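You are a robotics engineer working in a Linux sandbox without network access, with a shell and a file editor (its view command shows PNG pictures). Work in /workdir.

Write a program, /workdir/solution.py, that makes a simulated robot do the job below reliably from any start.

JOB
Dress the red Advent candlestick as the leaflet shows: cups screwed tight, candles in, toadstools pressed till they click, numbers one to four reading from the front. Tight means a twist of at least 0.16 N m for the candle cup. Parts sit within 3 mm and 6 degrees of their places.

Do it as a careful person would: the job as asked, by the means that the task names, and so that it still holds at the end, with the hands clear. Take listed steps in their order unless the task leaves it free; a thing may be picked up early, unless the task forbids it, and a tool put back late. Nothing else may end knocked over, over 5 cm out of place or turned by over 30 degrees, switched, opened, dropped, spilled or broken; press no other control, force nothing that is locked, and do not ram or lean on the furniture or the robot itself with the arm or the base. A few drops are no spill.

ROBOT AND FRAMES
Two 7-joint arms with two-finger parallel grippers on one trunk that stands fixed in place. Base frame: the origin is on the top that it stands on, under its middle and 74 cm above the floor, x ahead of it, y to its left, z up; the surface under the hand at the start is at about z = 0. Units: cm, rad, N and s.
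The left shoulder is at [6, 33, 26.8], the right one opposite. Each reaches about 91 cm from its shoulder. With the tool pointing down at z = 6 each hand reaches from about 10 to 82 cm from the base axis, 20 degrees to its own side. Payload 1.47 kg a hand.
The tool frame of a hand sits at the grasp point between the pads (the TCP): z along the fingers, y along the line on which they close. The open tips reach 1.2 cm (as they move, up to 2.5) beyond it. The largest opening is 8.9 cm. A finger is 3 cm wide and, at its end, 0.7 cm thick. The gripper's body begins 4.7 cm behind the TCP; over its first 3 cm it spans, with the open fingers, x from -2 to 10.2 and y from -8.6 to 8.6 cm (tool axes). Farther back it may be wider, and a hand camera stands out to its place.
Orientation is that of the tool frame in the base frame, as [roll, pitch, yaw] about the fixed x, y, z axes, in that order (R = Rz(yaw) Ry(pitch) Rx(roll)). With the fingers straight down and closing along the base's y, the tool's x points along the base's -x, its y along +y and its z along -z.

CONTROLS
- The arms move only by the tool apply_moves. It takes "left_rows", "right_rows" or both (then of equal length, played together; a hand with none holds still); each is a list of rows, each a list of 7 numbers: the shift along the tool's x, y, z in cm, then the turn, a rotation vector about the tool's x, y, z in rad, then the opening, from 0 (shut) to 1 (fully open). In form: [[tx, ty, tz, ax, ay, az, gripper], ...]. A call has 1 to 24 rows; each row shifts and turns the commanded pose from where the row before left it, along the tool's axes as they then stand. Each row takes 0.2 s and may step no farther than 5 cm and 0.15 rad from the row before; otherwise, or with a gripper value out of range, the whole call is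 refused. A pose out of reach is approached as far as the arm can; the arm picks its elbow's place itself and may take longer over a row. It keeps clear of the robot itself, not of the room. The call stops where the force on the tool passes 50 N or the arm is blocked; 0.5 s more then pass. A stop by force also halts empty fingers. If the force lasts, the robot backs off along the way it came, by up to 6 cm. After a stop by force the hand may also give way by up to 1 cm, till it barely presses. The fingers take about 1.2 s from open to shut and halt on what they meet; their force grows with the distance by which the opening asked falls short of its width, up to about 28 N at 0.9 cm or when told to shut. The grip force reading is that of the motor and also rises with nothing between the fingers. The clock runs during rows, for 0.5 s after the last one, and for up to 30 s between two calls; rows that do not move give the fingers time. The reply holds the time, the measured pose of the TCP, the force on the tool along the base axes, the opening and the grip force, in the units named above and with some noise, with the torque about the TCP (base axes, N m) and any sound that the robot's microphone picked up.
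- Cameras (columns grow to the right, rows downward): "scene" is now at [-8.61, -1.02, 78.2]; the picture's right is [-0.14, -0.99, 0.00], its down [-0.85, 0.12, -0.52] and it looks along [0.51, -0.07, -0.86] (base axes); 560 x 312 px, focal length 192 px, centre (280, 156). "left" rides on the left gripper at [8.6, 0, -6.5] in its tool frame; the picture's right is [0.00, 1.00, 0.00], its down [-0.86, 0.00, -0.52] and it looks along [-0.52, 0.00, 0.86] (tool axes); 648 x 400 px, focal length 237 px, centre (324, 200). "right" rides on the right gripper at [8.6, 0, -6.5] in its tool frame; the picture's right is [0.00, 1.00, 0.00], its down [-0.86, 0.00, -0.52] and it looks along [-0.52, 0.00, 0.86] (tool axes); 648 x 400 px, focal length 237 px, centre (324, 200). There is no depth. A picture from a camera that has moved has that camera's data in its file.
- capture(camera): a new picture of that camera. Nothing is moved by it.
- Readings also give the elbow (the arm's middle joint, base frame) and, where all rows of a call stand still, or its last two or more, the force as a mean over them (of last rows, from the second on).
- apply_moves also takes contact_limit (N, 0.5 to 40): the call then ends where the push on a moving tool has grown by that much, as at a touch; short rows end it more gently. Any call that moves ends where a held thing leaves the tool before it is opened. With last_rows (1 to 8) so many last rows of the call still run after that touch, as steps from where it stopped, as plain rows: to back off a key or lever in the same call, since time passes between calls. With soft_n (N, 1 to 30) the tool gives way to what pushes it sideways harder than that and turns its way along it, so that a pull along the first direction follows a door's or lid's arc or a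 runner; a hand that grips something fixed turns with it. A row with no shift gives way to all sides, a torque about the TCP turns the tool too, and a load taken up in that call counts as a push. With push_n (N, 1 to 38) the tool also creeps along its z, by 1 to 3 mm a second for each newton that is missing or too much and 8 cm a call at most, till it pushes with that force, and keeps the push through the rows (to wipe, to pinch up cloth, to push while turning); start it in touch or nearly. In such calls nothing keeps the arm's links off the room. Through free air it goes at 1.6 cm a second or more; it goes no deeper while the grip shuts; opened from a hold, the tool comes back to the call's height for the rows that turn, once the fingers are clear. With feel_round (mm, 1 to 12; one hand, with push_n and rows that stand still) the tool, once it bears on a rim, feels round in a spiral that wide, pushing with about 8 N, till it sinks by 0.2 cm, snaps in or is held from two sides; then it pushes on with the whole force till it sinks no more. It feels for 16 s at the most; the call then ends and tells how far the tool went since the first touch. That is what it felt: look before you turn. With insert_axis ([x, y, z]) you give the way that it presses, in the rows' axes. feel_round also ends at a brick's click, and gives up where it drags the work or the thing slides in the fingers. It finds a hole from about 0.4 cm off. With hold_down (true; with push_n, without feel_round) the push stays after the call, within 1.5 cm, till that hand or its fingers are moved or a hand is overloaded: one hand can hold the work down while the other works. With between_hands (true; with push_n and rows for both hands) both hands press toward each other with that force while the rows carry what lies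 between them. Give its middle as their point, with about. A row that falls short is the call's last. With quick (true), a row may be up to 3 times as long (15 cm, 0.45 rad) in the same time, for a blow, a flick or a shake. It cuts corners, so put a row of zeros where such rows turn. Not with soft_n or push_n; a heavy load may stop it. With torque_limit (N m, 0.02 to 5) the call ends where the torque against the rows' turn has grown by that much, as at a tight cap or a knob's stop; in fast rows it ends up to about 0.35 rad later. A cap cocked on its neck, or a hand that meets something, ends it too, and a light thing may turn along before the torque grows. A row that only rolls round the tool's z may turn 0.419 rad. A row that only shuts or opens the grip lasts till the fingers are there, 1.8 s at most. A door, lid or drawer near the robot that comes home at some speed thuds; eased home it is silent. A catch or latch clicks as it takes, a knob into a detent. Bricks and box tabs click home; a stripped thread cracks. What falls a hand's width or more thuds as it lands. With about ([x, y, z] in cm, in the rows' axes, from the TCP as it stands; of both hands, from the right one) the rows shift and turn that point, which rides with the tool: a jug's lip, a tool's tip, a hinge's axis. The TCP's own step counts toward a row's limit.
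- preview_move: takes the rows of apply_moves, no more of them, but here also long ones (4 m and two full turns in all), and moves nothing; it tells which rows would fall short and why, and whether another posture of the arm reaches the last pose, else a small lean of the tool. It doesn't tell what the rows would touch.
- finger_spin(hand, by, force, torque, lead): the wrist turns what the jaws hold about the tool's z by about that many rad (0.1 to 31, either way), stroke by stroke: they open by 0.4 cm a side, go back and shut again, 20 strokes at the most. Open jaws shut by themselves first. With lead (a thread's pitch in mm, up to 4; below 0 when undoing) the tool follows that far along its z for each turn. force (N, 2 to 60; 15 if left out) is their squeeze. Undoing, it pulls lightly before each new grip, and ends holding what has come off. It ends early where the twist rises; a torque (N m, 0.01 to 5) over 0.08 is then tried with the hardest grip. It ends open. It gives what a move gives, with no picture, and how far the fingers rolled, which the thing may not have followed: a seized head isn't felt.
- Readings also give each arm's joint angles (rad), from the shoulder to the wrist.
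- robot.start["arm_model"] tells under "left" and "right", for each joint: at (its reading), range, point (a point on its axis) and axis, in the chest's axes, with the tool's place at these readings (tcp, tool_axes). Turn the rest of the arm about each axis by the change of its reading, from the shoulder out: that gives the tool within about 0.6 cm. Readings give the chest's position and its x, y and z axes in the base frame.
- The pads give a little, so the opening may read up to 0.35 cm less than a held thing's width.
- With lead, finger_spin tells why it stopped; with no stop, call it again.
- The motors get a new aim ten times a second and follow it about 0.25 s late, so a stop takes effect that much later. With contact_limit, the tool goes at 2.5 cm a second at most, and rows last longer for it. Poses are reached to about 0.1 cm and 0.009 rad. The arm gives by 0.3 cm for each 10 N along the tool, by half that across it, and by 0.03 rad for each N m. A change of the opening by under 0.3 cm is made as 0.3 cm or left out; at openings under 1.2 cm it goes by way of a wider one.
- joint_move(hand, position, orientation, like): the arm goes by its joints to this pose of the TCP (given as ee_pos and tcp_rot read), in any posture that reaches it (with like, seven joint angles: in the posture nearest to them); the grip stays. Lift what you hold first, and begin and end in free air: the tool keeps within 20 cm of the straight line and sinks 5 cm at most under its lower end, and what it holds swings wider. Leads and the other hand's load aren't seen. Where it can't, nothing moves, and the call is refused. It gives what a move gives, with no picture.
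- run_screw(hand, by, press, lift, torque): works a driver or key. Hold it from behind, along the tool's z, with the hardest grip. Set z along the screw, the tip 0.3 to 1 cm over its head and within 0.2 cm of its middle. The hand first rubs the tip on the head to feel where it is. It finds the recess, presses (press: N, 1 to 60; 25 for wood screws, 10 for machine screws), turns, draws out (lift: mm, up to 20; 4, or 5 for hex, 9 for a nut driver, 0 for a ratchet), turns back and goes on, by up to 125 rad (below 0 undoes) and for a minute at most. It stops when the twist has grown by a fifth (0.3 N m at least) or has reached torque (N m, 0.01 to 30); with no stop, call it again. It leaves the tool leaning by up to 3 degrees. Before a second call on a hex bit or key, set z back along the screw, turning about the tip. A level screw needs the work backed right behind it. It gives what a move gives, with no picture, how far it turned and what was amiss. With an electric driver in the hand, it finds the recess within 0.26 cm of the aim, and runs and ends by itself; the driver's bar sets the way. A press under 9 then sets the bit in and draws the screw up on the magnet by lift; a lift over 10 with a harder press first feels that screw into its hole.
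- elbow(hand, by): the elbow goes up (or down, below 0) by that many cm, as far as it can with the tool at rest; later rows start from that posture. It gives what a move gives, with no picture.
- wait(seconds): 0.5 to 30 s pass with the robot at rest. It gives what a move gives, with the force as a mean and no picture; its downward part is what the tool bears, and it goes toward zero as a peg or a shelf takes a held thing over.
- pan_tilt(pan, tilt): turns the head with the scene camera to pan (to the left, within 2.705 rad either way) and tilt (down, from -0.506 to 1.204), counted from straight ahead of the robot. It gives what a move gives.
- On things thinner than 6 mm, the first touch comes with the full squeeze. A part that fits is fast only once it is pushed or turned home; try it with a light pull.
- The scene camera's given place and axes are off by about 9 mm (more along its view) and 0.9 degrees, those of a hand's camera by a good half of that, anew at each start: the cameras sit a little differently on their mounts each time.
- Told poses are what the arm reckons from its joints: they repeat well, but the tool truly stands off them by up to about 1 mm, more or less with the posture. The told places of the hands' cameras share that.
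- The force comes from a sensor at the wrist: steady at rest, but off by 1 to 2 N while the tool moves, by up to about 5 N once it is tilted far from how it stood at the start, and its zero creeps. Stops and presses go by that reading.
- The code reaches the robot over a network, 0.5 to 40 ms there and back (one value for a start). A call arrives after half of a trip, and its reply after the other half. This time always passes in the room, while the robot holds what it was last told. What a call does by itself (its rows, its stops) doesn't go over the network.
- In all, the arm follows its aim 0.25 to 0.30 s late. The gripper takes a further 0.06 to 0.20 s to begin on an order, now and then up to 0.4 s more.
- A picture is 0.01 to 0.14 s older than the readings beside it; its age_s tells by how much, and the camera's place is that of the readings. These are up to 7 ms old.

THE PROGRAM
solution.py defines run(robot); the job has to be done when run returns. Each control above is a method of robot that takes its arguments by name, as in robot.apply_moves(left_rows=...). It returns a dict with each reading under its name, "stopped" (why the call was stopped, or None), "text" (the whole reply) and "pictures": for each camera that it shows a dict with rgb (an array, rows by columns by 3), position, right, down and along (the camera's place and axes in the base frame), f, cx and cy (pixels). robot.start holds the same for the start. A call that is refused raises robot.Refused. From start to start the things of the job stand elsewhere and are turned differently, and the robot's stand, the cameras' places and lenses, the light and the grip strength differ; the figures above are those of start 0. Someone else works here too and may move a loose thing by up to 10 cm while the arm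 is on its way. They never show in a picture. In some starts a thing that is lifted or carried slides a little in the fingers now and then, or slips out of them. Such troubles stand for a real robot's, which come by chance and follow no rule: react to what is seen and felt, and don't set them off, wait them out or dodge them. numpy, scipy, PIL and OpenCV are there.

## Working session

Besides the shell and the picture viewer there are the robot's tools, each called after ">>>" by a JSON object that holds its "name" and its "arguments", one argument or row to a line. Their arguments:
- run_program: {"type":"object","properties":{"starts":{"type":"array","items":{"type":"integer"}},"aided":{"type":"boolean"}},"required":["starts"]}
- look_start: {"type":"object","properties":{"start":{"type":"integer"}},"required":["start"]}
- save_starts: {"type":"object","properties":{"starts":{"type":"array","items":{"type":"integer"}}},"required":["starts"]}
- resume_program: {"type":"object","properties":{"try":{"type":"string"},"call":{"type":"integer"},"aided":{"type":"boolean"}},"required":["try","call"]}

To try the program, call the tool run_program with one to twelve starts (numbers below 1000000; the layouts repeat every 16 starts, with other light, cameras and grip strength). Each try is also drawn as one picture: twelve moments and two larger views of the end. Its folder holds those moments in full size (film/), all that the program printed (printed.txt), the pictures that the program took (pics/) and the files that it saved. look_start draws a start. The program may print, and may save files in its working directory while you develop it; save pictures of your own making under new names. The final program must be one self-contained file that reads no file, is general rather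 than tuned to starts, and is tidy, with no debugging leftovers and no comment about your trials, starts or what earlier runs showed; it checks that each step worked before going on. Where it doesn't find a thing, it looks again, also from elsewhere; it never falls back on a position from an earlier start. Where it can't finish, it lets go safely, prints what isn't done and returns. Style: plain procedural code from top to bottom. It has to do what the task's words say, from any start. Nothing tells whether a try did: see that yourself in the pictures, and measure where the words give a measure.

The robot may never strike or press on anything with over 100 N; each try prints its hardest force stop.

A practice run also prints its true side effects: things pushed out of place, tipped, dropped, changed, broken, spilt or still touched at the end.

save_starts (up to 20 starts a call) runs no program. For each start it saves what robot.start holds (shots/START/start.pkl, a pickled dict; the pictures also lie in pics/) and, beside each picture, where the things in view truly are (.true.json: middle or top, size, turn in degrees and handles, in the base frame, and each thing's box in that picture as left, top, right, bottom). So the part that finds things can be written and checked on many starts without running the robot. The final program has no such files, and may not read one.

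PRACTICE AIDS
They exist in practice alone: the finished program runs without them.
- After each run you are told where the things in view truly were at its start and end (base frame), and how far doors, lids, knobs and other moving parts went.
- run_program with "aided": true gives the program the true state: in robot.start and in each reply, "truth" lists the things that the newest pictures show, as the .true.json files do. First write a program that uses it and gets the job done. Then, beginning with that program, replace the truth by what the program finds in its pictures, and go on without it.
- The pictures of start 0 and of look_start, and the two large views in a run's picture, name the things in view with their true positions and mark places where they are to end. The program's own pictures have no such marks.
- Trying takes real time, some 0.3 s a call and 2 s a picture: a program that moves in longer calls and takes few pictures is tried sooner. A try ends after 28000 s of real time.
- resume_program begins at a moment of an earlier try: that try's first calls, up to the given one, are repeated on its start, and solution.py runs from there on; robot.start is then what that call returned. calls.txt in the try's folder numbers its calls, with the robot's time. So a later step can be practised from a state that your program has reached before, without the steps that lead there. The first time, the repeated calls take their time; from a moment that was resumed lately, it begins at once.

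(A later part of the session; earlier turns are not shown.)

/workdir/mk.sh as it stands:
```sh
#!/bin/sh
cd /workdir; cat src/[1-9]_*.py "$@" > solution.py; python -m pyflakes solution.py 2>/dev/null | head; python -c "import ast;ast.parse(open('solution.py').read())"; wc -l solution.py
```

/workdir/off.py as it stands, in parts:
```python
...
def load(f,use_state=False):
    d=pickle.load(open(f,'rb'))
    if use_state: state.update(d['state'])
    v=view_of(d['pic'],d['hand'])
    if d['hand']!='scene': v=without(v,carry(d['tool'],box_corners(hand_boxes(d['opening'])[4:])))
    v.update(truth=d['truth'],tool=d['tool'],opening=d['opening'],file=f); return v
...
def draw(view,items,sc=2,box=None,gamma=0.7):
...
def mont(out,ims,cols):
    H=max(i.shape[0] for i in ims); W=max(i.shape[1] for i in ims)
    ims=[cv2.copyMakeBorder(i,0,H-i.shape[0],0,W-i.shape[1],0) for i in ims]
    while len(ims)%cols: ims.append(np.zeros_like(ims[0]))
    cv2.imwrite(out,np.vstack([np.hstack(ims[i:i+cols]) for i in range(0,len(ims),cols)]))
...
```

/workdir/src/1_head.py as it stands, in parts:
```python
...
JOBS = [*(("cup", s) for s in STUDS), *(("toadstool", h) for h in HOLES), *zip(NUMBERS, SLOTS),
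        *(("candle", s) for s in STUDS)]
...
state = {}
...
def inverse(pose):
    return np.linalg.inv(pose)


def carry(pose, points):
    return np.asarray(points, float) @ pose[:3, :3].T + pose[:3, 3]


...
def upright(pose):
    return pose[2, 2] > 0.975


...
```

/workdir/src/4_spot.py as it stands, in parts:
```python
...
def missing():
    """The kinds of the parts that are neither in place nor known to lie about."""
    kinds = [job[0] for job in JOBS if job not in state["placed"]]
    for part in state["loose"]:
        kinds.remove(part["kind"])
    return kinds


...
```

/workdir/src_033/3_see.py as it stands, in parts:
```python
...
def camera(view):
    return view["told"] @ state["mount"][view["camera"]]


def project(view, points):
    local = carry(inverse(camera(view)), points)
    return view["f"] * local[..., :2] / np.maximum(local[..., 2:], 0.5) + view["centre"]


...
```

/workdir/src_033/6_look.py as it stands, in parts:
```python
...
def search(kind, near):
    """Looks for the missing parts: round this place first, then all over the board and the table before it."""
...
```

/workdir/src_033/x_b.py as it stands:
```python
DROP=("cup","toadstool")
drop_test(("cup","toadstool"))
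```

>>> {"name": "run_program", "arguments": {
  "starts": [34,41,55,58,44,49],
  "aided": true
}}

```text
start 34: the program ran to its end; ended at 1493 s after 847 calls; force stops 0; side effects: none; picture: runs/035_start34/film.png
truly, at the start (base frame, cm): candle trough middle [19.9, 0.2, 3.1], turned -101.0 degrees; advent candle middle [39.2, 30.0, 6.9], turned -90.0 degrees; advent candle middle [39.2, 38.5, 6.9], turned -90.0 degrees; advent candle middle [46.7, 30.0, 6.9], turned -90.0 degrees; advent candle middle [46.7, 38.5, 6.9], turned -90.0 degrees; number one sign middle [31.4, -29.5, 4.2], turned -90.0 degrees; number two sign middle [23.9, -21.0, 4.2], turned -90.0 degrees; number three sign middle [23.9, -29.5, 4.2], turned -90.0 degrees; number four sign middle [31.4, -21.0, 4.2], turned -90.0 degrees; candle cup middle [23.7, 30.0, 2.8], turned -90.0 degrees; candle cup middle [23.7, 38.5, 2.8], turned -90.0 degrees; candle cup middle [31.2, 30.0, 2.8], turned -90.0 degrees; candle cup middle [30.5, 36.9, 2.8], turned -95.0 degrees; wooden toadstool middle [39.9, -18.0, 3.6], turned -90.0 degrees; wooden toadstool middle [39.9, -25.0, 3.6], turned -90.0 degrees; wooden toadstool middle [39.9, -32.0, 3.6], turned -90.0 degrees
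truly, at the end (base frame, cm): candle trough middle [19.9, 0.2, 3.1], turned -100.0 degrees; advent candle middle [19.6, -12.5, 11.7], turned 133.0 degrees; advent candle middle [21.1, -4.3, 11.7], turned 121.0 degrees; advent candle middle [24.2, 12.2, 11.7], turned -145.0 degrees; advent candle middle [22.7, 4.0, 11.7], turned -161.0 degrees; number one sign middle [31.4, -29.5, 4.2], turned -90.0 degrees; number two sign middle [23.9, -21.0, 4.2], turned -90.0 degrees; number three sign middle [23.9, -29.5, 4.2], turned -90.0 degrees; number four sign middle [31.4, -21.0, 4.2], turned -90.0 degrees; candle cup middle [24.2, 12.3, 6.0], turned -104.0 degrees; candle cup middle [21.1, -4.3, 6.0], turned -171.0 degrees; candle cup middle [22.6, 4.0, 6.0], turned -108.0 degrees; candle cup middle [19.6, -12.5, 6.0], turned 159.0 degrees; wooden toadstool middle [39.9, -18.0, 3.6], turned -90.0 degrees; wooden toadstool middle [39.9, -25.0, 3.6], turned -90.0 degrees; wooden toadstool middle [39.9, -32.0, 3.6], turned -90.0 degrees
Not done: toadstool, toadstool, toadstool, number one, number two, number three, number four

start 41: the program ran to its end; ended at 1473 s after 1033 calls; force stops 0; side effects: none; picture: runs/035_start41/film.png
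truly, at the start (base frame, cm): candle trough middle [26.8, 6.2, 2.9], turned 152.0 degrees; advent candle middle [39.3, 30.8, 6.9], turned -89.0 degrees; advent candle middle [39.1, 39.3, 6.9], turned -89.0 degrees; advent candle middle [46.8, 31.0, 6.9], turned -89.0 degrees; advent candle middle [46.6, 39.5, 6.9], turned -89.0 degrees; number one sign middle [32.6, -28.8, 4.2], turned -89.0 degrees; number two sign middle [24.9, -20.5, 4.2], turned -89.0 degrees; number three sign middle [25.1, -29.0, 4.2], turned -89.0 degrees; number four sign middle [32.4, -20.3, 4.2], turned -89.0 degrees; candle cup middle [23.3, 29.1, 2.8], turned 149.0 degrees; candle cup middle [22.4, 37.5, 2.8], turned 3.0 degrees; candle cup middle [31.3, 30.7, 2.8], turned -89.0 degrees; candle cup middle [32.2, 37.3, 2.8], turned 77.0 degrees; wooden toadstool middle [40.8, -17.1, 3.6], turned -89.0 degrees; wooden toadstool middle [41.0, -24.1, 3.6], turned -89.0 degrees; wooden toadstool middle [38.4, -30.8, 2.4], turned -93.0 degrees
truly, at the end (base frame, cm): candle trough middle [26.7, 6.2, 2.9], turned 152.0 degrees; advent candle middle [36.8, -1.4, 11.7], turned -130.0 degrees; advent candle middle [29.4, 2.5, 11.6], turned -160.0 degrees; advent candle middle [22.0, 6.4, 11.5], turned 145.0 degrees; advent candle middle [14.5, 10.3, 11.4], turned 25.0 degrees; number one sign middle [32.6, -28.8, 4.2], turned -89.0 degrees; number two sign middle [24.9, -20.5, 4.2], turned -89.0 degrees; number three sign middle [25.1, -29.0, 4.2], turned -89.0 degrees; number four sign middle [32.4, -20.3, 4.2], turned -89.0 degrees; candle cup middle [36.9, -1.4, 6.0], turned 147.0 degrees; candle cup middle [22.0, 6.4, 5.8], turned -65.0 degrees; candle cup middle [29.4, 2.5, 5.9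], turned -111.0 degrees; candle cup middle [14.6, 10.4, 5.8], turned 26.0 degrees; wooden toadstool middle [40.8, -17.1, 3.6], turned -89.0 degrees; wooden toadstool middle [41.0, -24.1, 3.6], turned -89.0 degrees; wooden toadstool middle [36.5, -31.0, 2.4], turned 179.0 degrees
Not done: toadstool, toadstool, toadstool, number one, number two, number three, number four

start 55: the program ran to its end; ended at 1420 s after 734 calls; force stops 0; side effects: none; picture: runs/035_start55/film.png
truly, at the start (base frame, cm): candle trough middle [31.8, 0.3, 3.1], turned -20.0 degrees; advent candle middle [39.9, 30.8, 6.9], turned -91.0 degrees; advent candle middle [40.1, 39.3, 6.9], turned -91.0 degrees; advent candle middle [47.4, 30.7, 6.9], turned -91.0 degrees; advent candle middle [47.6, 39.2, 6.9], turned -91.0 degrees; number one sign middle [30.9, -28.5, 4.2], turned -91.0 degrees; number two sign middle [23.6, -19.9, 4.2], turned -91.0 degrees; number three sign middle [23.4, -28.4, 4.2], turned -91.0 degrees; number four sign middle [31.1, -20.0, 4.2], turned -91.0 degrees; candle cup middle [24.4, 31.1, 2.8], turned -91.0 degrees; candle cup middle [24.6, 39.6, 2.8], turned -91.0 degrees; candle cup middle [33.6, 29.3, 2.8], turned 33.0 degrees; candle cup middle [31.6, 38.4, 2.8], turned -158.0 degrees; wooden toadstool middle [39.6, -17.2, 3.6], turned -91.0 degrees; wooden toadstool middle [39.5, -24.2, 3.6], turned -91.0 degrees; wooden toadstool middle [39.4, -31.2, 3.6], turned -91.0 degrees
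truly, at the end (base frame, cm): candle trough middle [31.8, 0.5, 3.1], turned -19.0 degrees; advent candle middle [20.6, 6.6, 11.7], turned -151.0 degrees; advent candle middle [36.5, 0.9, 11.7], turned -150.0 degrees; advent candle middle [28.5, 3.8, 11.7], turned -141.0 degrees; advent candle middle [55.7, 25.7, 1.1], turned 172.0 degrees; number one sign middle [30.9, -28.5, 4.2], turned -91.0 degrees; number two sign middle [23.5, -19.9, 4.2], turned -91.0 degrees; number three sign middle [23.4, -28.4, 4.2], turned -91.0 degrees; number four sign middle [31.0, -20.0, 4.2], turned -91.0 degrees; candle cup middle [20.6, 6.5, 6.0], turned -148.0 degrees; candle cup middle [44.4, -1.9, 6.0], turned -151.0 degrees; candle cup middle [28.5, 3.7, 6.0], turned 125.0 degrees; candle cup middle [36.4, 0.9, 6.0], turned 115.0 degrees; wooden toadstool middle [39.6, -17.2, 3.6], turned -91.0 degrees; wooden toadstool middle [39.5, -24.2, 3.6], turned -91.0 degrees; wooden toadstool middle [39.4, -31.2, 3.6], turned -91.0 degrees
FAILED candle no candle is to be found
Not done: toadstool, toadstool, toadstool, number one, number two, number three, number four

start 58: the program ran to its end; ended at 1913 s after 1370 calls; force stops 0; side effects: none; picture: runs/035_start58/film.png
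truly, at the start (base frame, cm): candle trough middle [32.5, 4.9, 3.1], turned -137.0 degrees; advent candle middle [39.7, 28.8, 6.9], turned -91.0 degrees; advent candle middle [39.8, 37.3, 6.9], turned -91.0 degrees; advent candle middle [47.2, 28.7, 6.9], turned -91.0 degrees; advent candle middle [47.3, 37.2, 6.9], turned -91.0 degrees; number one sign middle [31.1, -30.6, 4.2], turned -91.0 degrees; number two sign middle [23.7, -22.0, 4.2], turned -91.0 degrees; number three sign middle [23.6, -30.5, 4.2], turned -91.0 degrees; number four sign middle [31.2, -22.1, 4.2], turned -91.0 degrees; candle cup middle [24.2, 29.0, 2.8], turned -91.0 degrees; candle cup middle [24.3, 37.5, 2.8], turned -91.0 degrees; candle cup middle [31.7, 28.9, 2.8], turned -91.0 degrees; candle cup middle [31.8, 37.4, 2.8], turned -91.0 degrees; wooden toadstool middle [39.7, -19.2, 3.6], turned -91.0 degrees; wooden toadstool middle [39.7, -26.2, 3.6], turned -91.0 degrees; wooden toadstool middle [39.6, -33.2, 3.6], turned -91.0 degrees
truly, at the end (base frame, cm): candle trough middle [32.4, 5.1, 3.1], turned -136.0 degrees; advent candle middle [55.4, 19.1, 1.1], turned 0.0 degrees; advent candle middle [13.6, 29.9, 1.1], turned -4.0 degrees; advent candle middle [42.9, 12.4, 11.7], turned -122.0 degrees; advent candle middle [36.8, 6.6, 11.7], turned -143.0 degrees; number one sign middle [31.1, -30.6, 4.2], turned -91.0 degrees; number two sign middle [23.7, -22.0, 4.2], turned -91.0 degrees; number three sign middle [23.6, -30.5, 4.2], turned -91.0 degrees; number four sign middle [31.2, -22.1, 4.2], turned -91.0 degrees; candle cup middle [30.8, 0.8, 6.0], turned -105.0 degrees; candle cup middle [24.7, -5.0, 6.0], turned -159.0 degrees; candle cup middle [42.9, 12.4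, 6.0], turned -72.0 degrees; candle cup middle [36.8, 6.6, 6.0], turned -175.0 degrees; wooden toadstool middle [39.8, -19.2, 3.6], turned -91.0 degrees; wooden toadstool middle [39.7, -26.2, 3.6], turned -91.0 degrees; wooden toadstool middle [39.6, -33.2, 3.6], turned -91.0 degrees
FAILED candle too many surveys
FAILED candle no candle is to be found
Not done: toadstool, toadstool, toadstool, number one, number two, number three, number four

start 44: the program ran to its end; ended at 1129 s after 557 calls; force stops 0; side effects: none; picture: runs/035_start44/film.png
truly, at the start (base frame, cm): candle trough middle [23.3, 9.6, 3.1], turned -112.0 degrees; advent candle middle [38.9, 34.8, 6.9], turned -89.0 degrees; advent candle middle [38.7, 43.3, 6.9], turned -89.0 degrees; advent candle middle [46.4, 34.9, 6.9], turned -89.0 degrees; advent candle middle [46.2, 43.4, 6.9], turned -89.0 degrees; number one sign middle [32.2, -24.9, 4.2], turned -89.0 degrees; number two sign middle [24.5, -16.5, 4.2], turned -89.0 degrees; number three sign middle [24.7, -25.0, 4.2], turned -89.0 degrees; number four sign middle [32.0, -16.4, 4.2], turned -89.0 degrees; candle cup middle [23.4, 34.5, 2.8], turned -89.0 degrees; candle cup middle [23.2, 42.0, 2.8], turned -35.0 degrees; candle cup middle [30.9, 34.6, 2.8], turned -89.0 degrees; candle cup middle [30.7, 43.1, 2.8], turned -89.0 degrees; wooden toadstool middle [40.4, -13.2, 3.6], turned -89.0 degrees; wooden toadstool middle [40.6, -20.2, 3.6], turned -89.0 degrees; wooden toadstool middle [43.0, -28.1, 2.4], turned -111.0 degrees
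truly, at the end (base frame, cm): candle trough middle [23.4, 9.6, 3.1], turned -112.0 degrees; advent candle middle [30.0, 20.6, 11.7], turned -110.0 degrees; advent candle middle [20.5, -2.8, 11.7], turned 67.0 degrees; advent candle middle [26.8, 12.8, 11.7], turned -126.0 degrees; advent candle middle [23.7, 4.9, 11.7], turned -156.0 degrees; number one sign middle [32.2, -24.9, 4.2], turned -89.0 degrees; number two sign middle [24.5, -16.5, 4.2], turned -89.0 degrees; number three sign middle [24.7, -25.0, 4.2], turned -89.0 degrees; number four sign middle [32.0, -16.4, 4.2], turned -89.0 degrees; candle cup middle [30.0, 20.6, 6.0], turned -104.0 degrees; candle cup middle [23.7, 5.0, 6.0], turned -112.0 degrees; candle cup middle [26.8, 12.8, 6.0], turned -104.0 degrees; candle cup middle [20.5, -2.8, 6.0], turned 166.0 degrees; wooden toadstool middle [40.4, -13.2, 3.6], turned -89.0 degrees; wooden toadstool middle [40.6, -20.2, 3.6], turned -89.0 degrees; wooden toadstool middle [42.6, -28.0, 2.4], turned 166.0 degrees
Not done: toadstool, toadstool, toadstool, number one, number two, number three, number four

start 49: the program ran to its end; ended at 1490 s after 785 calls; force stops 0; side effects: none; picture: runs/035_start49/film.png
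truly, at the start (base frame, cm): candle trough middle [33.6, 8.9, 3.1], turned 123.0 degrees; advent candle middle [39.6, 29.9, 6.9], turned -90.0 degrees; advent candle middle [39.5, 38.4, 6.9], turned -90.0 degrees; advent candle middle [47.1, 29.9, 6.9], turned -90.0 degrees; advent candle middle [47.0, 38.4, 6.9], turned -90.0 degrees; number one sign middle [32.0, -29.7, 4.2], turned -90.0 degrees; number two sign middle [24.4, -21.2, 4.2], turned -90.0 degrees; number three sign middle [24.5, -29.7, 4.2], turned -90.0 degrees; number four sign middle [31.9, -21.2, 4.2], turned -90.0 degrees; candle cup middle [24.1, 29.8, 2.8], turned -90.0 degrees; candle cup middle [24.6, 36.5, 2.8], turned -117.0 degrees; candle cup middle [31.6, 29.8, 2.8], turned -90.0 degrees; candle cup middle [31.5, 38.3, 2.8], turned -90.0 degrees; wooden toadstool middle [40.4, -18.1, 3.6], turned -90.0 degrees; wooden toadstool middle [41.1, -23.3, 2.4], turned 148.0 degrees; wooden toadstool middle [40.5, -32.1, 3.6], turned -90.0 degrees
truly, at the end (base frame, cm): candle trough middle [33.6, 9.1, 3.1], turned 123.0 degrees; advent candle middle [38.8, -2.5, 11.7], turned -125.0 degrees; advent candle middle [29.6, 11.5, 11.7], turned -129.0 degrees; advent candle middle [34.2, 4.5, 11.7], turned -132.0 degrees; advent candle middle [55.1, 15.3, 1.1], turned -180.0 degrees; number one sign middle [32.0, -29.7, 4.2], turned -90.0 degrees; number two sign middle [24.4, -21.2, 4.2], turned -90.0 degrees; number three sign middle [24.5, -29.7, 4.2], turned -90.0 degrees; number four sign middle [31.9, -21.2, 4.2], turned -90.0 degrees; candle cup middle [34.2, 4.5, 6.0], turned -110.0 degrees; candle cup middle [29.6, 11.5, 6.0], turned -166.0 degrees; candle cup middle [38.8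, -2.6, 6.0], turned -96.0 degrees; candle cup middle [25.0, 18.5, 6.0], turned -169.0 degrees; wooden toadstool middle [40.4, -18.1, 3.6], turned -90.0 degrees; wooden toadstool middle [41.8, -21.6, 2.4], turned 61.0 degrees; wooden toadstool middle [40.5, -32.1, 3.6], turned -90.0 degrees
FAILED candle no candle is to be found
Not done: toadstool, toadstool, toadstool, number one, number two, number three, number four
```

```bash
cd /workdir; ./dl.sh 035_start34 035_start41 035_start44 035_start49 035_start55 035_start58 | grep -v '^cup' | cut -c1-800; grep -c 'leant on' runs/035_*/log.txt; grep END runs/035_*/log.txt | cut -c1-330; python - <<'P'
exec(open('/workdir/off.py').read())
ims=[]
for r,p in ((49,[55.1,15.3,1.1]),(55,[55.7,25.7,1.1]),(58,[55.4,19.1,1.1])):
    fs=sorted(glob.glob(f'runs/035_start{r}/*survey*.pkl'))[-28:]
    best=[]
    for f in fs:
        v=load(f,True); q=project(v,np.array(p))
        if 60<q[0]<590 and 50<q[1]<350: best.append((np.linalg.norm(camera(v)[:3,3]-p),f,v))
    best.sort(key=lambda x:x[0]); print(r,len(best),carry(inverse(state['board']),p))
    for _,f,v in best[:2]: ims.append(draw(v,[],2,(np.array(p),200)))
mont('v/a.png',ims,3)
P
```

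```text
== 035_start34
candle: l12(1.19) t0 DROP#285 inser-#285 put_d found0.54 l12(1.19) t0 feel_+ sits+ 
candle: l13(1.19) t0 DROP#355 inser-#355 put_d found0.80 l13(1.19) t0 sits+ 
candle: l2(-0.96) t90 put_d miss found0.56 r8(-1.93) t90 put_d found0.90 l2(0.66) t90 DROP#589 inser-#589 put_d found0.89 r2(1.23) t90 sits+ 
candle: l4(-10.18) t105 pick-#653 miss miss found0.56 l0(0.68) t105 put_d found0.89 l2(-1.44) t90 DROP#793 inser-#793 put_d found0.59 l2(-1.26) t90 sits+
== 035_start41
candle: l12(1.19) t0 DROP#294 inser-#294 put_d found0.63 l12(1.19) t0 sits+ 
candle: l12(1.2) t0 DROP#351 inser-#351 put_d miss miss found0.62 l13(1.19) t0 sits+ 
candle: l13(1.19) t0 DROP#450 inser-#450 put_d found0.58 NOAPPROACH found0.65 NOAPPROACH found0.58 NOAPPROACH miss found0.71 l2(-0.9) t97 pick-#688 miss found0.66 r3(-1.87) t97 put_d found0.90 l2(1.25) t90 sits+ 
candle: l4(-2.84) t104 put_d found0.89 l2(1.14) t90 DROP#962 inser-#962 put_d miss found0.89 l2(1.14) t90 sits+
== 035_start44
candle: l12(1.19) t0 DROP#255 inser-#255 put_d found0.53 l12(1.19) t0 sits+ 
candle: l12(1.2) t0 DROP#319 inser-#319 put_d found0.53 l12(1.2) t0 sits+ 
candle: l13(1.2) t0 DROP#375 inser-#375 put_d found0.75 l13(1.2) t0 feel_+ sits+ 
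candle: l8(-1.89) t90 put_d found0.92 l2(1.08) t90 DROP#507 inser-#507 put_d found0.91 l2(1.08) t90 sits+
== 035_start49
candle: l12(1.19) t0 DROP#258 inser-#258 put_d found0.61 l11(1.2) t0 sits+ 
candle: l12(1.19) t0 DROP#322 inser-#322 put_d found0.61 l12(1.19) t0 sits+ 
candle: l13(1.19) t0 DROP#382 inser-#382 put_d found0.61 l11(1.19) t0 feel_+ sits+ 
candle: l12(1.19) t0 DROP#453 inser-#453 put_d miss miss found0.56 l2(0.28) t0 pick-#525 miss miss found0.55 l2(0.16) t0 pick-#595 miss miss found0.55 l7(-2.7) t0 pick-#655 miss*7 FAILED
== 035_start55
candle: l12(1.19) t0 DROP#243 inser-#243 put_d found l11(1.19) t0 sits+ 
candle: l12(1.19) t0 DROP#304 inser-#304 put_d found l11(1.2) t0 sits+ 
candle: l13(1.19) t0 DROP#362 inser-#362 put_d found l13(1.19) t0 sits+ 
candle: l13(1.19) t0 DROP#422 inser-#422 put_d miss*7 found0.52 l2(-0.27) t90 pick-#583 miss*8 FAILED
== 035_start58
candle: l12(1.19) t0 DROP#273 inser-#273 put_d miss*12 found l12(1.19) t0 sits+ 
candle: l12(1.19) t0 DROP#557 inser-#557 put_d found l11(1.2) t0 sits+ 
candle: l15(0.55) t0 DROP#618 inser-#618 put_d miss*4 found0.70 l13(1.19) t90 pick-#716 found0.56 NOAPPROACH miss*3 found0.60 NOAPPROACH miss miss l2(-0.4) t90 pick-#1002 FAILED 
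candle: miss*4 found0.70 NOAPPROACH miss*3 found0.69 NOAPPROACH miss*3 FAILED
runs/035_start34/log.txt:0
runs/035_start41/log.txt:0
runs/035_start44/log.txt:0
runs/035_start49/log.txt:0
runs/035_start55/log.txt:0
runs/035_start58/log.txt:0
runs/035_start34/log.txt:[1493 #847] END []
runs/035_start41/log.txt:[1473 #1033] END [('wooden toadstool', [36.5, -31.0, 2.4], 92)]
runs/035_start44/log.txt:[1129 #557] END [('wooden toadstool', [42.6, -28.0, 2.4], 92)]
runs/035_start49/log.txt:[1490 #785] END [('advent candle', [55.1, 15.3, 1.1], 90), ('wooden toadstool', [41.8, -21.6, 2.4], 92)]
runs/035_start55/log.txt:[1420 #734] END [('advent candle', [55.7, 25.7, 1.1], 90)]
runs/035_start58/log.txt:[1914 #1370] END [('advent candle', [55.4, 19.1, 1.1], 90), ('advent candle', [13.6, 29.9, 1.1], 90)]
49 10 [18.45 11.62  0.16]
55 8 [18.96 20.58  0.16]
58 12 [18.48 15.33  0.16]
```

View /workdir/v/a.png

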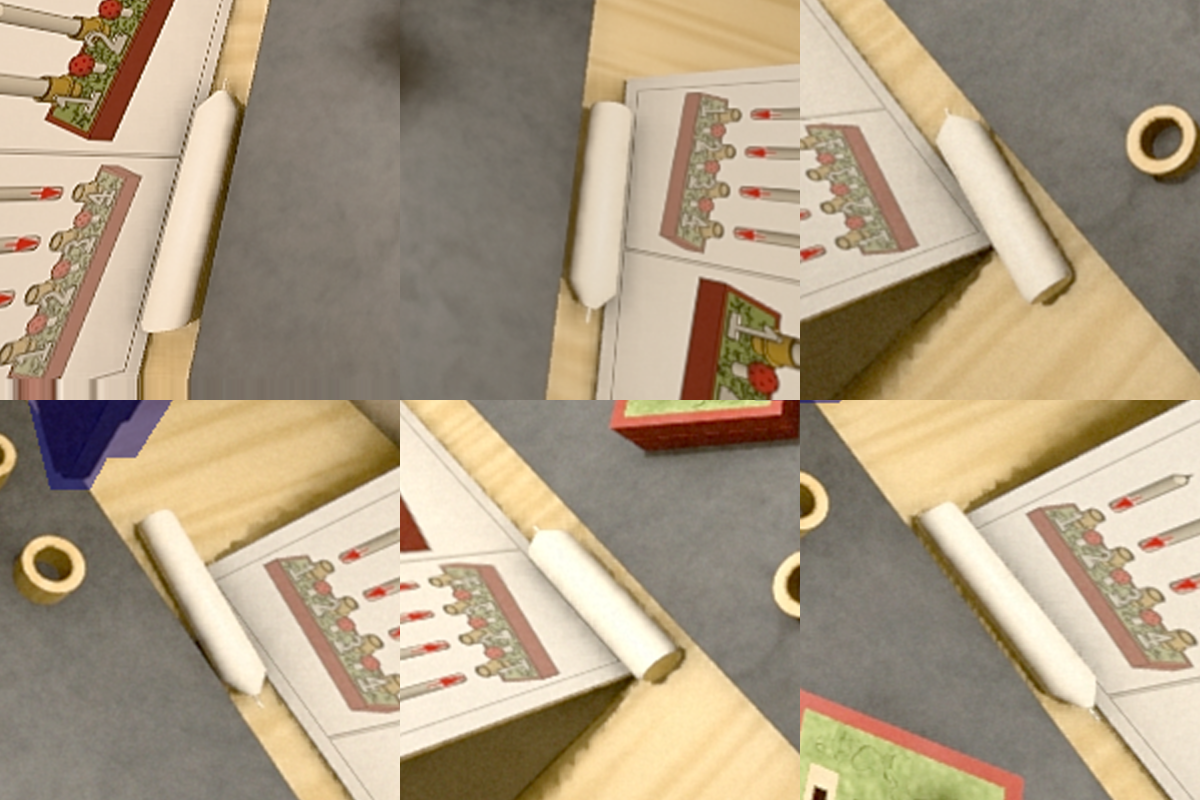

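```bash
cd /workdir && cat > src/x_r.py <<'P'

JOBS[:]=[j for j in JOBS if j[0] in("cup","candle")]
_ts=take_stock
def take_stock():
    state['placed']=JOBS[:NPLACED]; _ts(); search_all()
def search_all():
    if 'candle' in missing(): search('candle',carry(state['board'],[5,29,0]))
steady_trough=lambda:None
_ep=easiest_part
def easiest_part(kind,socket):
    return next((p for p in state['loose'] if not upright(p['pose'])),None) or _ep(kind,socket)
_fp=fit_part
def fit_part(k,s):
    _fp(k,s); raise RuntimeError('enough')
P
echo 'NPLACED=5' > src/x_n.py; ./mk.sh src/dev.py src/x_n.py src/x_r.py; sed -n 343,348p runs/034_start41/calls.txt | cut -c1-150; sed -n 268,272p runs/034_start58/calls.txt | cut -c1-150
```

```text
1524 solution.py
343 856.3 s wait
344 857.7 s apply_moves
345 859.9 s apply_moves
346 859.9 s preview_move
347 863.8 s apply_moves
348 864.8 s wait
268 730.2 s wait
269 731.5 s apply_moves
270 733.6 s apply_moves
271 733.7 s preview_move
272 737.4 s apply_moves
```

>>> {"name": "resume_program", "arguments": {
  "try": "034_start41",
  "call": 345,
  "aided": true
}}

```text
start 41: the program ran to its end; ended at 1005 s after 111 calls; force stops 0; side effects: none; picture: runs/036_start41/film.png
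truly, at the start (base frame, cm): candle trough middle [26.8, 6.2, 2.9], turned 152.0 degrees; advent candle middle [39.3, 30.8, 6.9], turned -89.0 degrees; advent candle middle [39.1, 39.3, 6.9], turned -89.0 degrees; advent candle middle [46.8, 31.0, 6.9], turned -89.0 degrees; advent candle middle [46.6, 39.5, 6.9], turned -89.0 degrees; number one sign middle [32.6, -28.8, 4.2], turned -89.0 degrees; number two sign middle [24.9, -20.5, 4.2], turned -89.0 degrees; number three sign middle [25.1, -29.0, 4.2], turned -89.0 degrees; number four sign middle [32.4, -20.3, 4.2], turned -89.0 degrees; candle cup middle [23.3, 29.1, 2.8], turned 149.0 degrees; candle cup middle [22.4, 37.5, 2.8], turned 3.0 degrees; candle cup middle [31.3, 30.7, 2.8], turned -89.0 degrees; candle cup middle [32.2, 37.3, 2.8], turned 77.0 degrees; wooden toadstool middle [40.8, -17.1, 3.6], turned -89.0 degrees; wooden toadstool middle [41.0, -24.1, 3.6], turned -89.0 degrees; wooden toadstool middle [38.4, -30.8, 2.4], turned -93.0 degrees
truly, at the end (base frame, cm): candle trough middle [26.8, 6.4, 2.9], turned 153.0 degrees; advent candle middle [37.0, -1.2, 11.7], turned -115.0 degrees; advent candle middle [39.1, 39.4, 6.9], turned -89.0 degrees; advent candle middle [29.5, 2.6, 11.6], turned 22.0 degrees; advent candle middle [46.6, 39.5, 6.9], turned -89.0 degrees; number one sign middle [32.6, -28.8, 4.2], turned -89.0 degrees; number two sign middle [24.9, -20.5, 4.2], turned -89.0 degrees; number three sign middle [25.1, -29.0, 4.2], turned -89.0 degrees; number four sign middle [32.4, -20.3, 4.2], turned -89.0 degrees; candle cup middle [37.0, -1.2, 6.0], turned 128.0 degrees; candle cup middle [22.1, 6.5, 5.8], turned -63.0 degrees; candle cup middle [29.5, 2.7, 5.9],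 turned -110.0 degrees; candle cup middle [14.6, 10.4, 5.8], turned 26.0 degrees; wooden toadstool middle [40.8, -17.1, 3.6], turned -89.0 degrees; wooden toadstool middle [41.0, -24.1, 3.6], turned -89.0 degrees; wooden toadstool middle [36.5, -31.0, 2.4], turned 179.0 degrees
Stopped: enough
Not done: candle, candle
```

```bash
cd /workdir && ./dl.sh 036_start41; cp -r src src_037; ./mk.sh src/dev.py src/x_drop.py src/x_b.py; ls -d runs/031*
```

```text
== 036_start41
candle: l2(-0.95) t31 sits+
1548 solution.py
runs/031_start11
runs/031_start12
runs/031_start2
runs/031_start4
runs/031_start8
runs/031_start9
```

>>> {"name": "run_program", "arguments": {
  "starts": [2,11,7,10,14,1],
  "aided": true
}}

```text
start 2: the program ran to its end; ended at 1302 s after 940 calls; force stops 0; side effects: none; picture: runs/037_start2/film.png
truly, at the start (base frame, cm): candle trough middle [19.9, 0.2, 3.1], turned -101.0 degrees; advent candle middle [39.2, 30.0, 6.9], turned -90.0 degrees; advent candle middle [39.2, 38.5, 6.9], turned -90.0 degrees; advent candle middle [46.7, 30.0, 6.9], turned -90.0 degrees; advent candle middle [46.7, 38.5, 6.9], turned -90.0 degrees; number one sign middle [31.4, -29.5, 4.2], turned -90.0 degrees; number two sign middle [23.9, -21.0, 4.2], turned -90.0 degrees; number three sign middle [23.9, -29.5, 4.2], turned -90.0 degrees; number four sign middle [31.4, -21.0, 4.2], turned -90.0 degrees; candle cup middle [23.7, 30.0, 2.8], turned -90.0 degrees; candle cup middle [23.7, 38.5, 2.8], turned -90.0 degrees; candle cup middle [31.2, 30.0, 2.8], turned -90.0 degrees; candle cup middle [30.5, 36.9, 2.8], turned -95.0 degrees; wooden toadstool middle [39.9, -18.0, 3.6], turned -90.0 degrees; wooden toadstool middle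 [39.9, -25.0, 3.6], turned -90.0 degrees; wooden toadstool middle [39.9, -32.0, 3.6], turned -90.0 degrees
truly, at the end (base frame, cm): candle trough middle [20.0, 0.2, 3.1], turned -101.0 degrees; advent candle middle [39.2, 30.0, 6.9], turned -90.0 degrees; advent candle middle [39.2, 38.5, 6.9], turned -90.0 degrees; advent candle middle [46.7, 30.0, 6.9], turned -90.0 degrees; advent candle middle [46.7, 38.5, 6.9], turned -90.0 degrees; number one sign middle [31.4, -29.5, 4.2], turned -90.0 degrees; number two sign middle [23.9, -21.0, 4.2], turned -90.0 degrees; number three sign middle [23.9, -29.5, 4.2], turned -90.0 degrees; number four sign middle [31.4, -21.0, 4.2], turned -90.0 degrees; candle cup middle [21.2, -4.3, 6.3], turned -45.0 degrees; candle cup middle [19.7, -12.6, 6.3], turned 178.0 degrees; candle cup middle [24.3, 12.2, 6.3], turned -100.0 degrees; candle cup middle [22.7, 4.0, 6.3], turned 166.0 degrees; wooden toadstool middle [18.8, 0.4, 5.4], turned -149.0 degrees; wooden toadstool middle [20.3, 8.7, 5.5], turned -25.0 degrees; wooden toadstool middle [25.5, -8.0, 2.1], turned -95.0 degrees
FAILED toadstool the toadstool does not go home
Not done: number one, number two, number three, number four, candle, candle, candle, candle

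start 11: the program ran to its end; ended at 1484 s after 1233 calls; force stops 0; side effects: none; picture: runs/037_start11/film.png
truly, at the start (base frame, cm): candle trough middle [26.0, -3.9, 2.9], turned 163.0 degrees; advent candle middle [40.0, 28.5, 6.9], turned -90.0 degrees; advent candle middle [40.0, 37.0, 6.9], turned -90.0 degrees; advent candle middle [47.5, 28.5, 6.9], turned -90.0 degrees; advent candle middle [47.5, 37.0, 6.9], turned -90.0 degrees; number one sign middle [32.0, -31.0, 4.2], turned -90.0 degrees; number two sign middle [24.5, -22.5, 4.2], turned -90.0 degrees; number three sign middle [24.5, -31.0, 4.2], turned -90.0 degrees; number four sign middle [32.0, -22.5, 4.2], turned -90.0 degrees; candle cup middle [24.5, 28.5, 2.8], turned -90.0 degrees; candle cup middle [25.7, 35.4, 2.8], turned 148.0 degrees; candle cup middle [33.6, 28.4, 2.8], turned -130.0 degrees; candle cup middle [33.8, 35.9, 2.8], turned 100.0 degrees; wooden toadstool middle [40.5, -19.5, 3.6], turned -90.0 degrees; wooden toadstool middle [38.5, -22.1, 2.4], turned 114.0 degrees; wooden toadstool middle [40.5, -33.5, 3.6], turned -90.0 degrees
truly, at the end (base frame, cm): candle trough middle [25.7, -4.0, 2.9], turned 164.0 degrees; advent candle middle [40.0, 28.5, 6.9], turned -90.0 degrees; advent candle middle [40.0, 37.0, 6.9], turned -90.0 degrees; advent candle middle [47.5, 28.5, 6.9], turned -90.0 degrees; advent candle middle [47.5, 37.0, 6.9], turned -90.0 degrees; number one sign middle [32.0, -31.0, 4.2], turned -90.0 degrees; number two sign middle [24.5, -22.5, 4.2], turned -90.0 degrees; number three sign middle [24.5, -31.0, 4.2], turned -90.0 degrees; number four sign middle [32.0, -22.5, 4.2], turned -90.0 degrees; candle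 cup middle [37.2, -9.3, 6.3], turned -111.0 degrees; candle cup middle [29.2, -7.0, 6.2], turned 120.0 degrees; candle cup middle [21.1, -4.7, 6.1], turned 174.0 degrees; candle cup middle [13.0, -2.5, 6.0], turned 25.0 degrees; wooden toadstool middle [17.9, -0.5, 5.2], turned -109.0 degrees; wooden toadstool middle [26.0, -2.8, 5.4], turned -150.0 degrees; wooden toadstool middle [34.1, -5.1, 5.4], turned -106.0 degrees
Not done: number one, number two, number three, number four, candle, candle, candle, candle

start 7: the program ran to its end; ended at 751 s after 557 calls; force stops 0; side effects: none; picture: runs/037_start7/film.png
truly, at the start (base frame, cm): candle trough middle [31.8, 0.3, 3.1], turned -20.0 degrees; advent candle middle [39.9, 30.8, 6.9], turned -91.0 degrees; advent candle middle [40.1, 39.3, 6.9], turned -91.0 degrees; advent candle middle [47.4, 30.7, 6.9], turned -91.0 degrees; advent candle middle [47.6, 39.2, 6.9], turned -91.0 degrees; number one sign middle [30.9, -28.5, 4.2], turned -91.0 degrees; number two sign middle [23.6, -19.9, 4.2], turned -91.0 degrees; number three sign middle [23.4, -28.4, 4.2], turned -91.0 degrees; number four sign middle [31.1, -20.0, 4.2], turned -91.0 degrees; candle cup middle [24.4, 31.1, 2.8], turned -91.0 degrees; candle cup middle [24.6, 39.6, 2.8], turned -91.0 degrees; candle cup middle [33.6, 29.3, 2.8], turned 33.0 degrees; candle cup middle [31.6, 38.4, 2.8], turned -158.0 degrees; wooden toadstool middle [39.6, -17.2, 3.6], turned -91.0 degrees; wooden toadstool middle [39.5, -24.2, 3.6], turned -91.0 degrees; wooden toadstool middle [39.4, -31.2, 3.6], turned -91.0 degrees
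truly, at the end (base frame, cm): candle trough middle [31.8, 0.3, 3.1], turned -20.0 degrees; advent candle middle [39.9, 30.8, 6.9], turned -91.0 degrees; advent candle middle [40.1, 39.3, 6.9], turned -91.0 degrees; advent candle middle [47.4, 30.7, 6.9], turned -91.0 degrees; advent candle middle [47.6, 39.2, 6.9], turned -91.0 degrees; number one sign middle [30.9, -28.5, 4.2], turned -91.0 degrees; number two sign middle [23.6, -19.9, 4.2], turned -91.0 degrees; number three sign middle [23.4, -28.4, 4.2], turned -91.0 degrees; number four sign middle [31.1, -20.0, 4.2], turned -91.0 degrees; candle cup middle [20.6, 6.4, 6.3], turned -135.0 degrees; candle cup middle [44.3, -2.1, 6.3], turned -59.0 degrees; candle cup middle [28.5, 3.6, 6.3], turned 67.0 degrees; candle cup middle [36.4, 0.7, 6.3], turned 147.0 degrees; wooden toadstool middle [23.5, 2.0, 5.5], turned 92.0 degrees; wooden toadstool middle [39.3, -3.6, 5.5], turned -5.0 degrees; wooden toadstool middle [31.4, -0.9, 5.5], turned -111.0 degrees
Not done: number one, number two, number three, number four, candle, candle, candle, candle

start 10: the program ran to its end; ended at 1352 s after 1039 calls; force stops 0; side effects: none; picture: runs/037_start10/film.png
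truly, at the start (base frame, cm): candle trough middle [32.5, 4.9, 3.1], turned -137.0 degrees; advent candle middle [39.7, 28.8, 6.9], turned -91.0 degrees; advent candle middle [39.8, 37.3, 6.9], turned -91.0 degrees; advent candle middle [47.2, 28.7, 6.9], turned -91.0 degrees; advent candle middle [47.3, 37.2, 6.9], turned -91.0 degrees; number one sign middle [31.1, -30.6, 4.2], turned -91.0 degrees; number two sign middle [23.7, -22.0, 4.2], turned -91.0 degrees; number three sign middle [23.6, -30.5, 4.2], turned -91.0 degrees; number four sign middle [31.2, -22.1, 4.2], turned -91.0 degrees; candle cup middle [24.2, 29.0, 2.8], turned -91.0 degrees; candle cup middle [24.3, 37.5, 2.8], turned -91.0 degrees; candle cup middle [31.7, 28.9, 2.8], turned -91.0 degrees; candle cup middle [31.8, 37.4, 2.8], turned -91.0 degrees; wooden toadstool middle [39.7, -19.2, 3.6], turned -91.0 degrees; wooden toadstool middle [39.7, -26.2, 3.6], turned -91.0 degrees; wooden toadstool middle [39.6, -33.2, 3.6], turned -91.0 degrees
truly, at the end (base frame, cm): candle trough middle [32.5, 4.9, 3.1], turned -137.0 degrees; advent candle middle [39.7, 28.8, 6.9], turned -91.0 degrees; advent candle middle [39.8, 37.3, 6.9], turned -91.0 degrees; advent candle middle [47.2, 28.7, 6.9], turned -91.0 degrees; advent candle middle [47.3, 37.2, 6.9], turned -91.0 degrees; number one sign middle [31.1, -30.6, 4.2], turned -91.0 degrees; number two sign middle [23.7, -22.0, 4.2], turned -91.0 degrees; number three sign middle [23.6, -30.5, 4.2], turned -91.0 degrees; number four sign middle [31.2, -22.1, 4.2], turned -91.0 degrees; candle cup middle [43.0, 12.1, 6.3], turned -107.0 degrees; candle cup middle [36.9, 6.4, 6.3], turned -152.0 degrees; candle cup middle [34.7, 17.0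, 2.8], turned -136.0 degrees; candle cup middle [30.8, 0.6, 6.3], turned 87.0 degrees; wooden toadstool middle [25.6, 0.0, 5.5], turned 15.0 degrees; wooden toadstool middle [37.8, 11.6, 5.4], turned -61.0 degrees; wooden toadstool middle [31.7, 5.8, 5.5], turned -40.0 degrees
FAILED cup the cup does not go home
Not done: number one, number two, number three, number four, candle, candle, candle, candle

start 14: the program ran to its end; ended at 1961 s after 1753 calls; force stops 0; side effects: none; picture: runs/037_start14/film.png
truly, at the start (base frame, cm): candle trough middle [33.5, -2.9, 3.1], turned 71.0 degrees; advent candle middle [39.1, 23.5, 6.9], turned -90.0 degrees; advent candle middle [39.1, 32.0, 6.9], turned -90.0 degrees; advent candle middle [46.6, 23.5, 6.9], turned -90.0 degrees; advent candle middle [46.6, 32.0, 6.9], turned -90.0 degrees; number one sign middle [31.3, -36.0, 4.2], turned -90.0 degrees; number two sign middle [23.8, -27.6, 4.2], turned -90.0 degrees; number three sign middle [23.8, -36.1, 4.2], turned -90.0 degrees; number four sign middle [31.3, -27.6, 4.2], turned -90.0 degrees; candle cup middle [21.8, 23.0, 2.8], turned -69.0 degrees; candle cup middle [23.6, 31.9, 2.8], turned -90.0 degrees; candle cup middle [33.0, 22.9, 2.8], turned 13.0 degrees; candle cup middle [31.1, 32.0, 2.8], turned -90.0 degrees; wooden toadstool middle [39.7, -24.5, 3.6], turned -90.0 degrees; wooden toadstool middle [39.8, -31.5, 3.6], turned -90.0 degrees; wooden toadstool middle [37.2, -39.1, 2.4], turned -162.0 degrees
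truly, at the end (base frame, cm): candle trough middle [33.5, -2.9, 3.1], turned 71.0 degrees; advent candle middle [39.1, 23.5, 6.9], turned -90.0 degrees; advent candle middle [39.1, 32.0, 6.9], turned -90.0 degrees; advent candle middle [46.6, 23.5, 6.9], turned -90.0 degrees; advent candle middle [46.6, 32.0, 6.9], turned -90.0 degrees; number one sign middle [31.3, -36.0, 4.2], turned -90.0 degrees; number two sign middle [23.8, -27.6, 4.2], turned -90.0 degrees; number three sign middle [23.8, -36.1, 4.2], turned -90.0 degrees; number four sign middle [31.3, -27.6, 4.2], turned -90.0 degrees; candle cup middle [34.0, 9.0, 6.0], turned 31.0 degrees; candle cup middle [32.9, 1.7, 6.3], turned -67.0 degrees; candle cup middle [27.5, -14.2, 6.3], turned 100.0 degrees; candle cup middle [30.2, -6.2, 6.3], turned 176.0 degrees; wooden toadstool middle [34.5, -3.3, 5.5], turned 25.0 degrees; wooden toadstool middle [31.9, -11.2, 5.4], turned -18.0 degrees; wooden toadstool middle [54.1, -14.2, 1.5], turned 32.0 degrees
FAILED cup the cup does not go home
FAILED toadstool no toadstool is to be found
Not done: number one, number two, number three, number four, candle, candle, candle, candle

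start 1: the program ran to its end; ended at 1941 s after 2101 calls; force stops 0; side effects: none; picture: runs/037_start1/film.png
truly, at the start (base frame, cm): candle trough middle [33.6, 8.9, 3.1], turned 123.0 degrees; advent candle middle [39.6, 29.9, 6.9], turned -90.0 degrees; advent candle middle [39.5, 38.4, 6.9], turned -90.0 degrees; advent candle middle [47.1, 29.9, 6.9], turned -90.0 degrees; advent candle middle [47.0, 38.4, 6.9], turned -90.0 degrees; number one sign middle [32.0, -29.7, 4.2], turned -90.0 degrees; number two sign middle [24.4, -21.2, 4.2], turned -90.0 degrees; number three sign middle [24.5, -29.7, 4.2], turned -90.0 degrees; number four sign middle [31.9, -21.2, 4.2], turned -90.0 degrees; candle cup middle [24.1, 29.8, 2.8], turned -90.0 degrees; candle cup middle [24.6, 36.5, 2.8], turned -117.0 degrees; candle cup middle [31.6, 29.8, 2.8], turned -90.0 degrees; candle cup middle [31.5, 38.3, 2.8], turned -90.0 degrees; wooden toadstool middle [40.4, -18.1, 3.6], turned -90.0 degrees; wooden toadstool middle [41.1, -23.3, 2.4], turned 148.0 degrees; wooden toadstool middle [40.5, -32.1, 3.6], turned -90.0 degrees
truly, at the end (base frame, cm): candle trough middle [33.6, 8.9, 3.1], turned 123.0 degrees; advent candle middle [39.6, 29.9, 6.9], turned -90.0 degrees; advent candle middle [39.5, 38.4, 6.9], turned -90.0 degrees; advent candle middle [47.1, 29.9, 6.9], turned -90.0 degrees; advent candle middle [47.0, 38.4, 6.9], turned -90.0 degrees; number one sign middle [32.0, -29.7, 4.2], turned -90.0 degrees; number two sign middle [24.4, -21.2, 4.2], turned -90.0 degrees; number three sign middle [24.5, -29.7, 4.2], turned -90.0 degrees; number four sign middle [31.9, -21.2, 4.2], turned -90.0 degrees; candle cup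 middle [16.4, 33.6, 1.9], turned -24.0 degrees; candle cup middle [34.2, 4.3, 6.3], turned -176.0 degrees; candle cup middle [38.8, -2.7, 6.3], turned -67.0 degrees; candle cup middle [25.0, 18.4, 6.3], turned -162.0 degrees; wooden toadstool middle [29.9, 16.6, 5.5], turned 79.0 degrees; wooden toadstool middle [34.6, 9.6, 5.5], turned 48.0 degrees; wooden toadstool middle [39.2, 2.6, 5.4], turned 34.0 degrees
FAILED cup too many surveys
Not done: number one, number two, number three, number four, candle, candle, candle, candle
```

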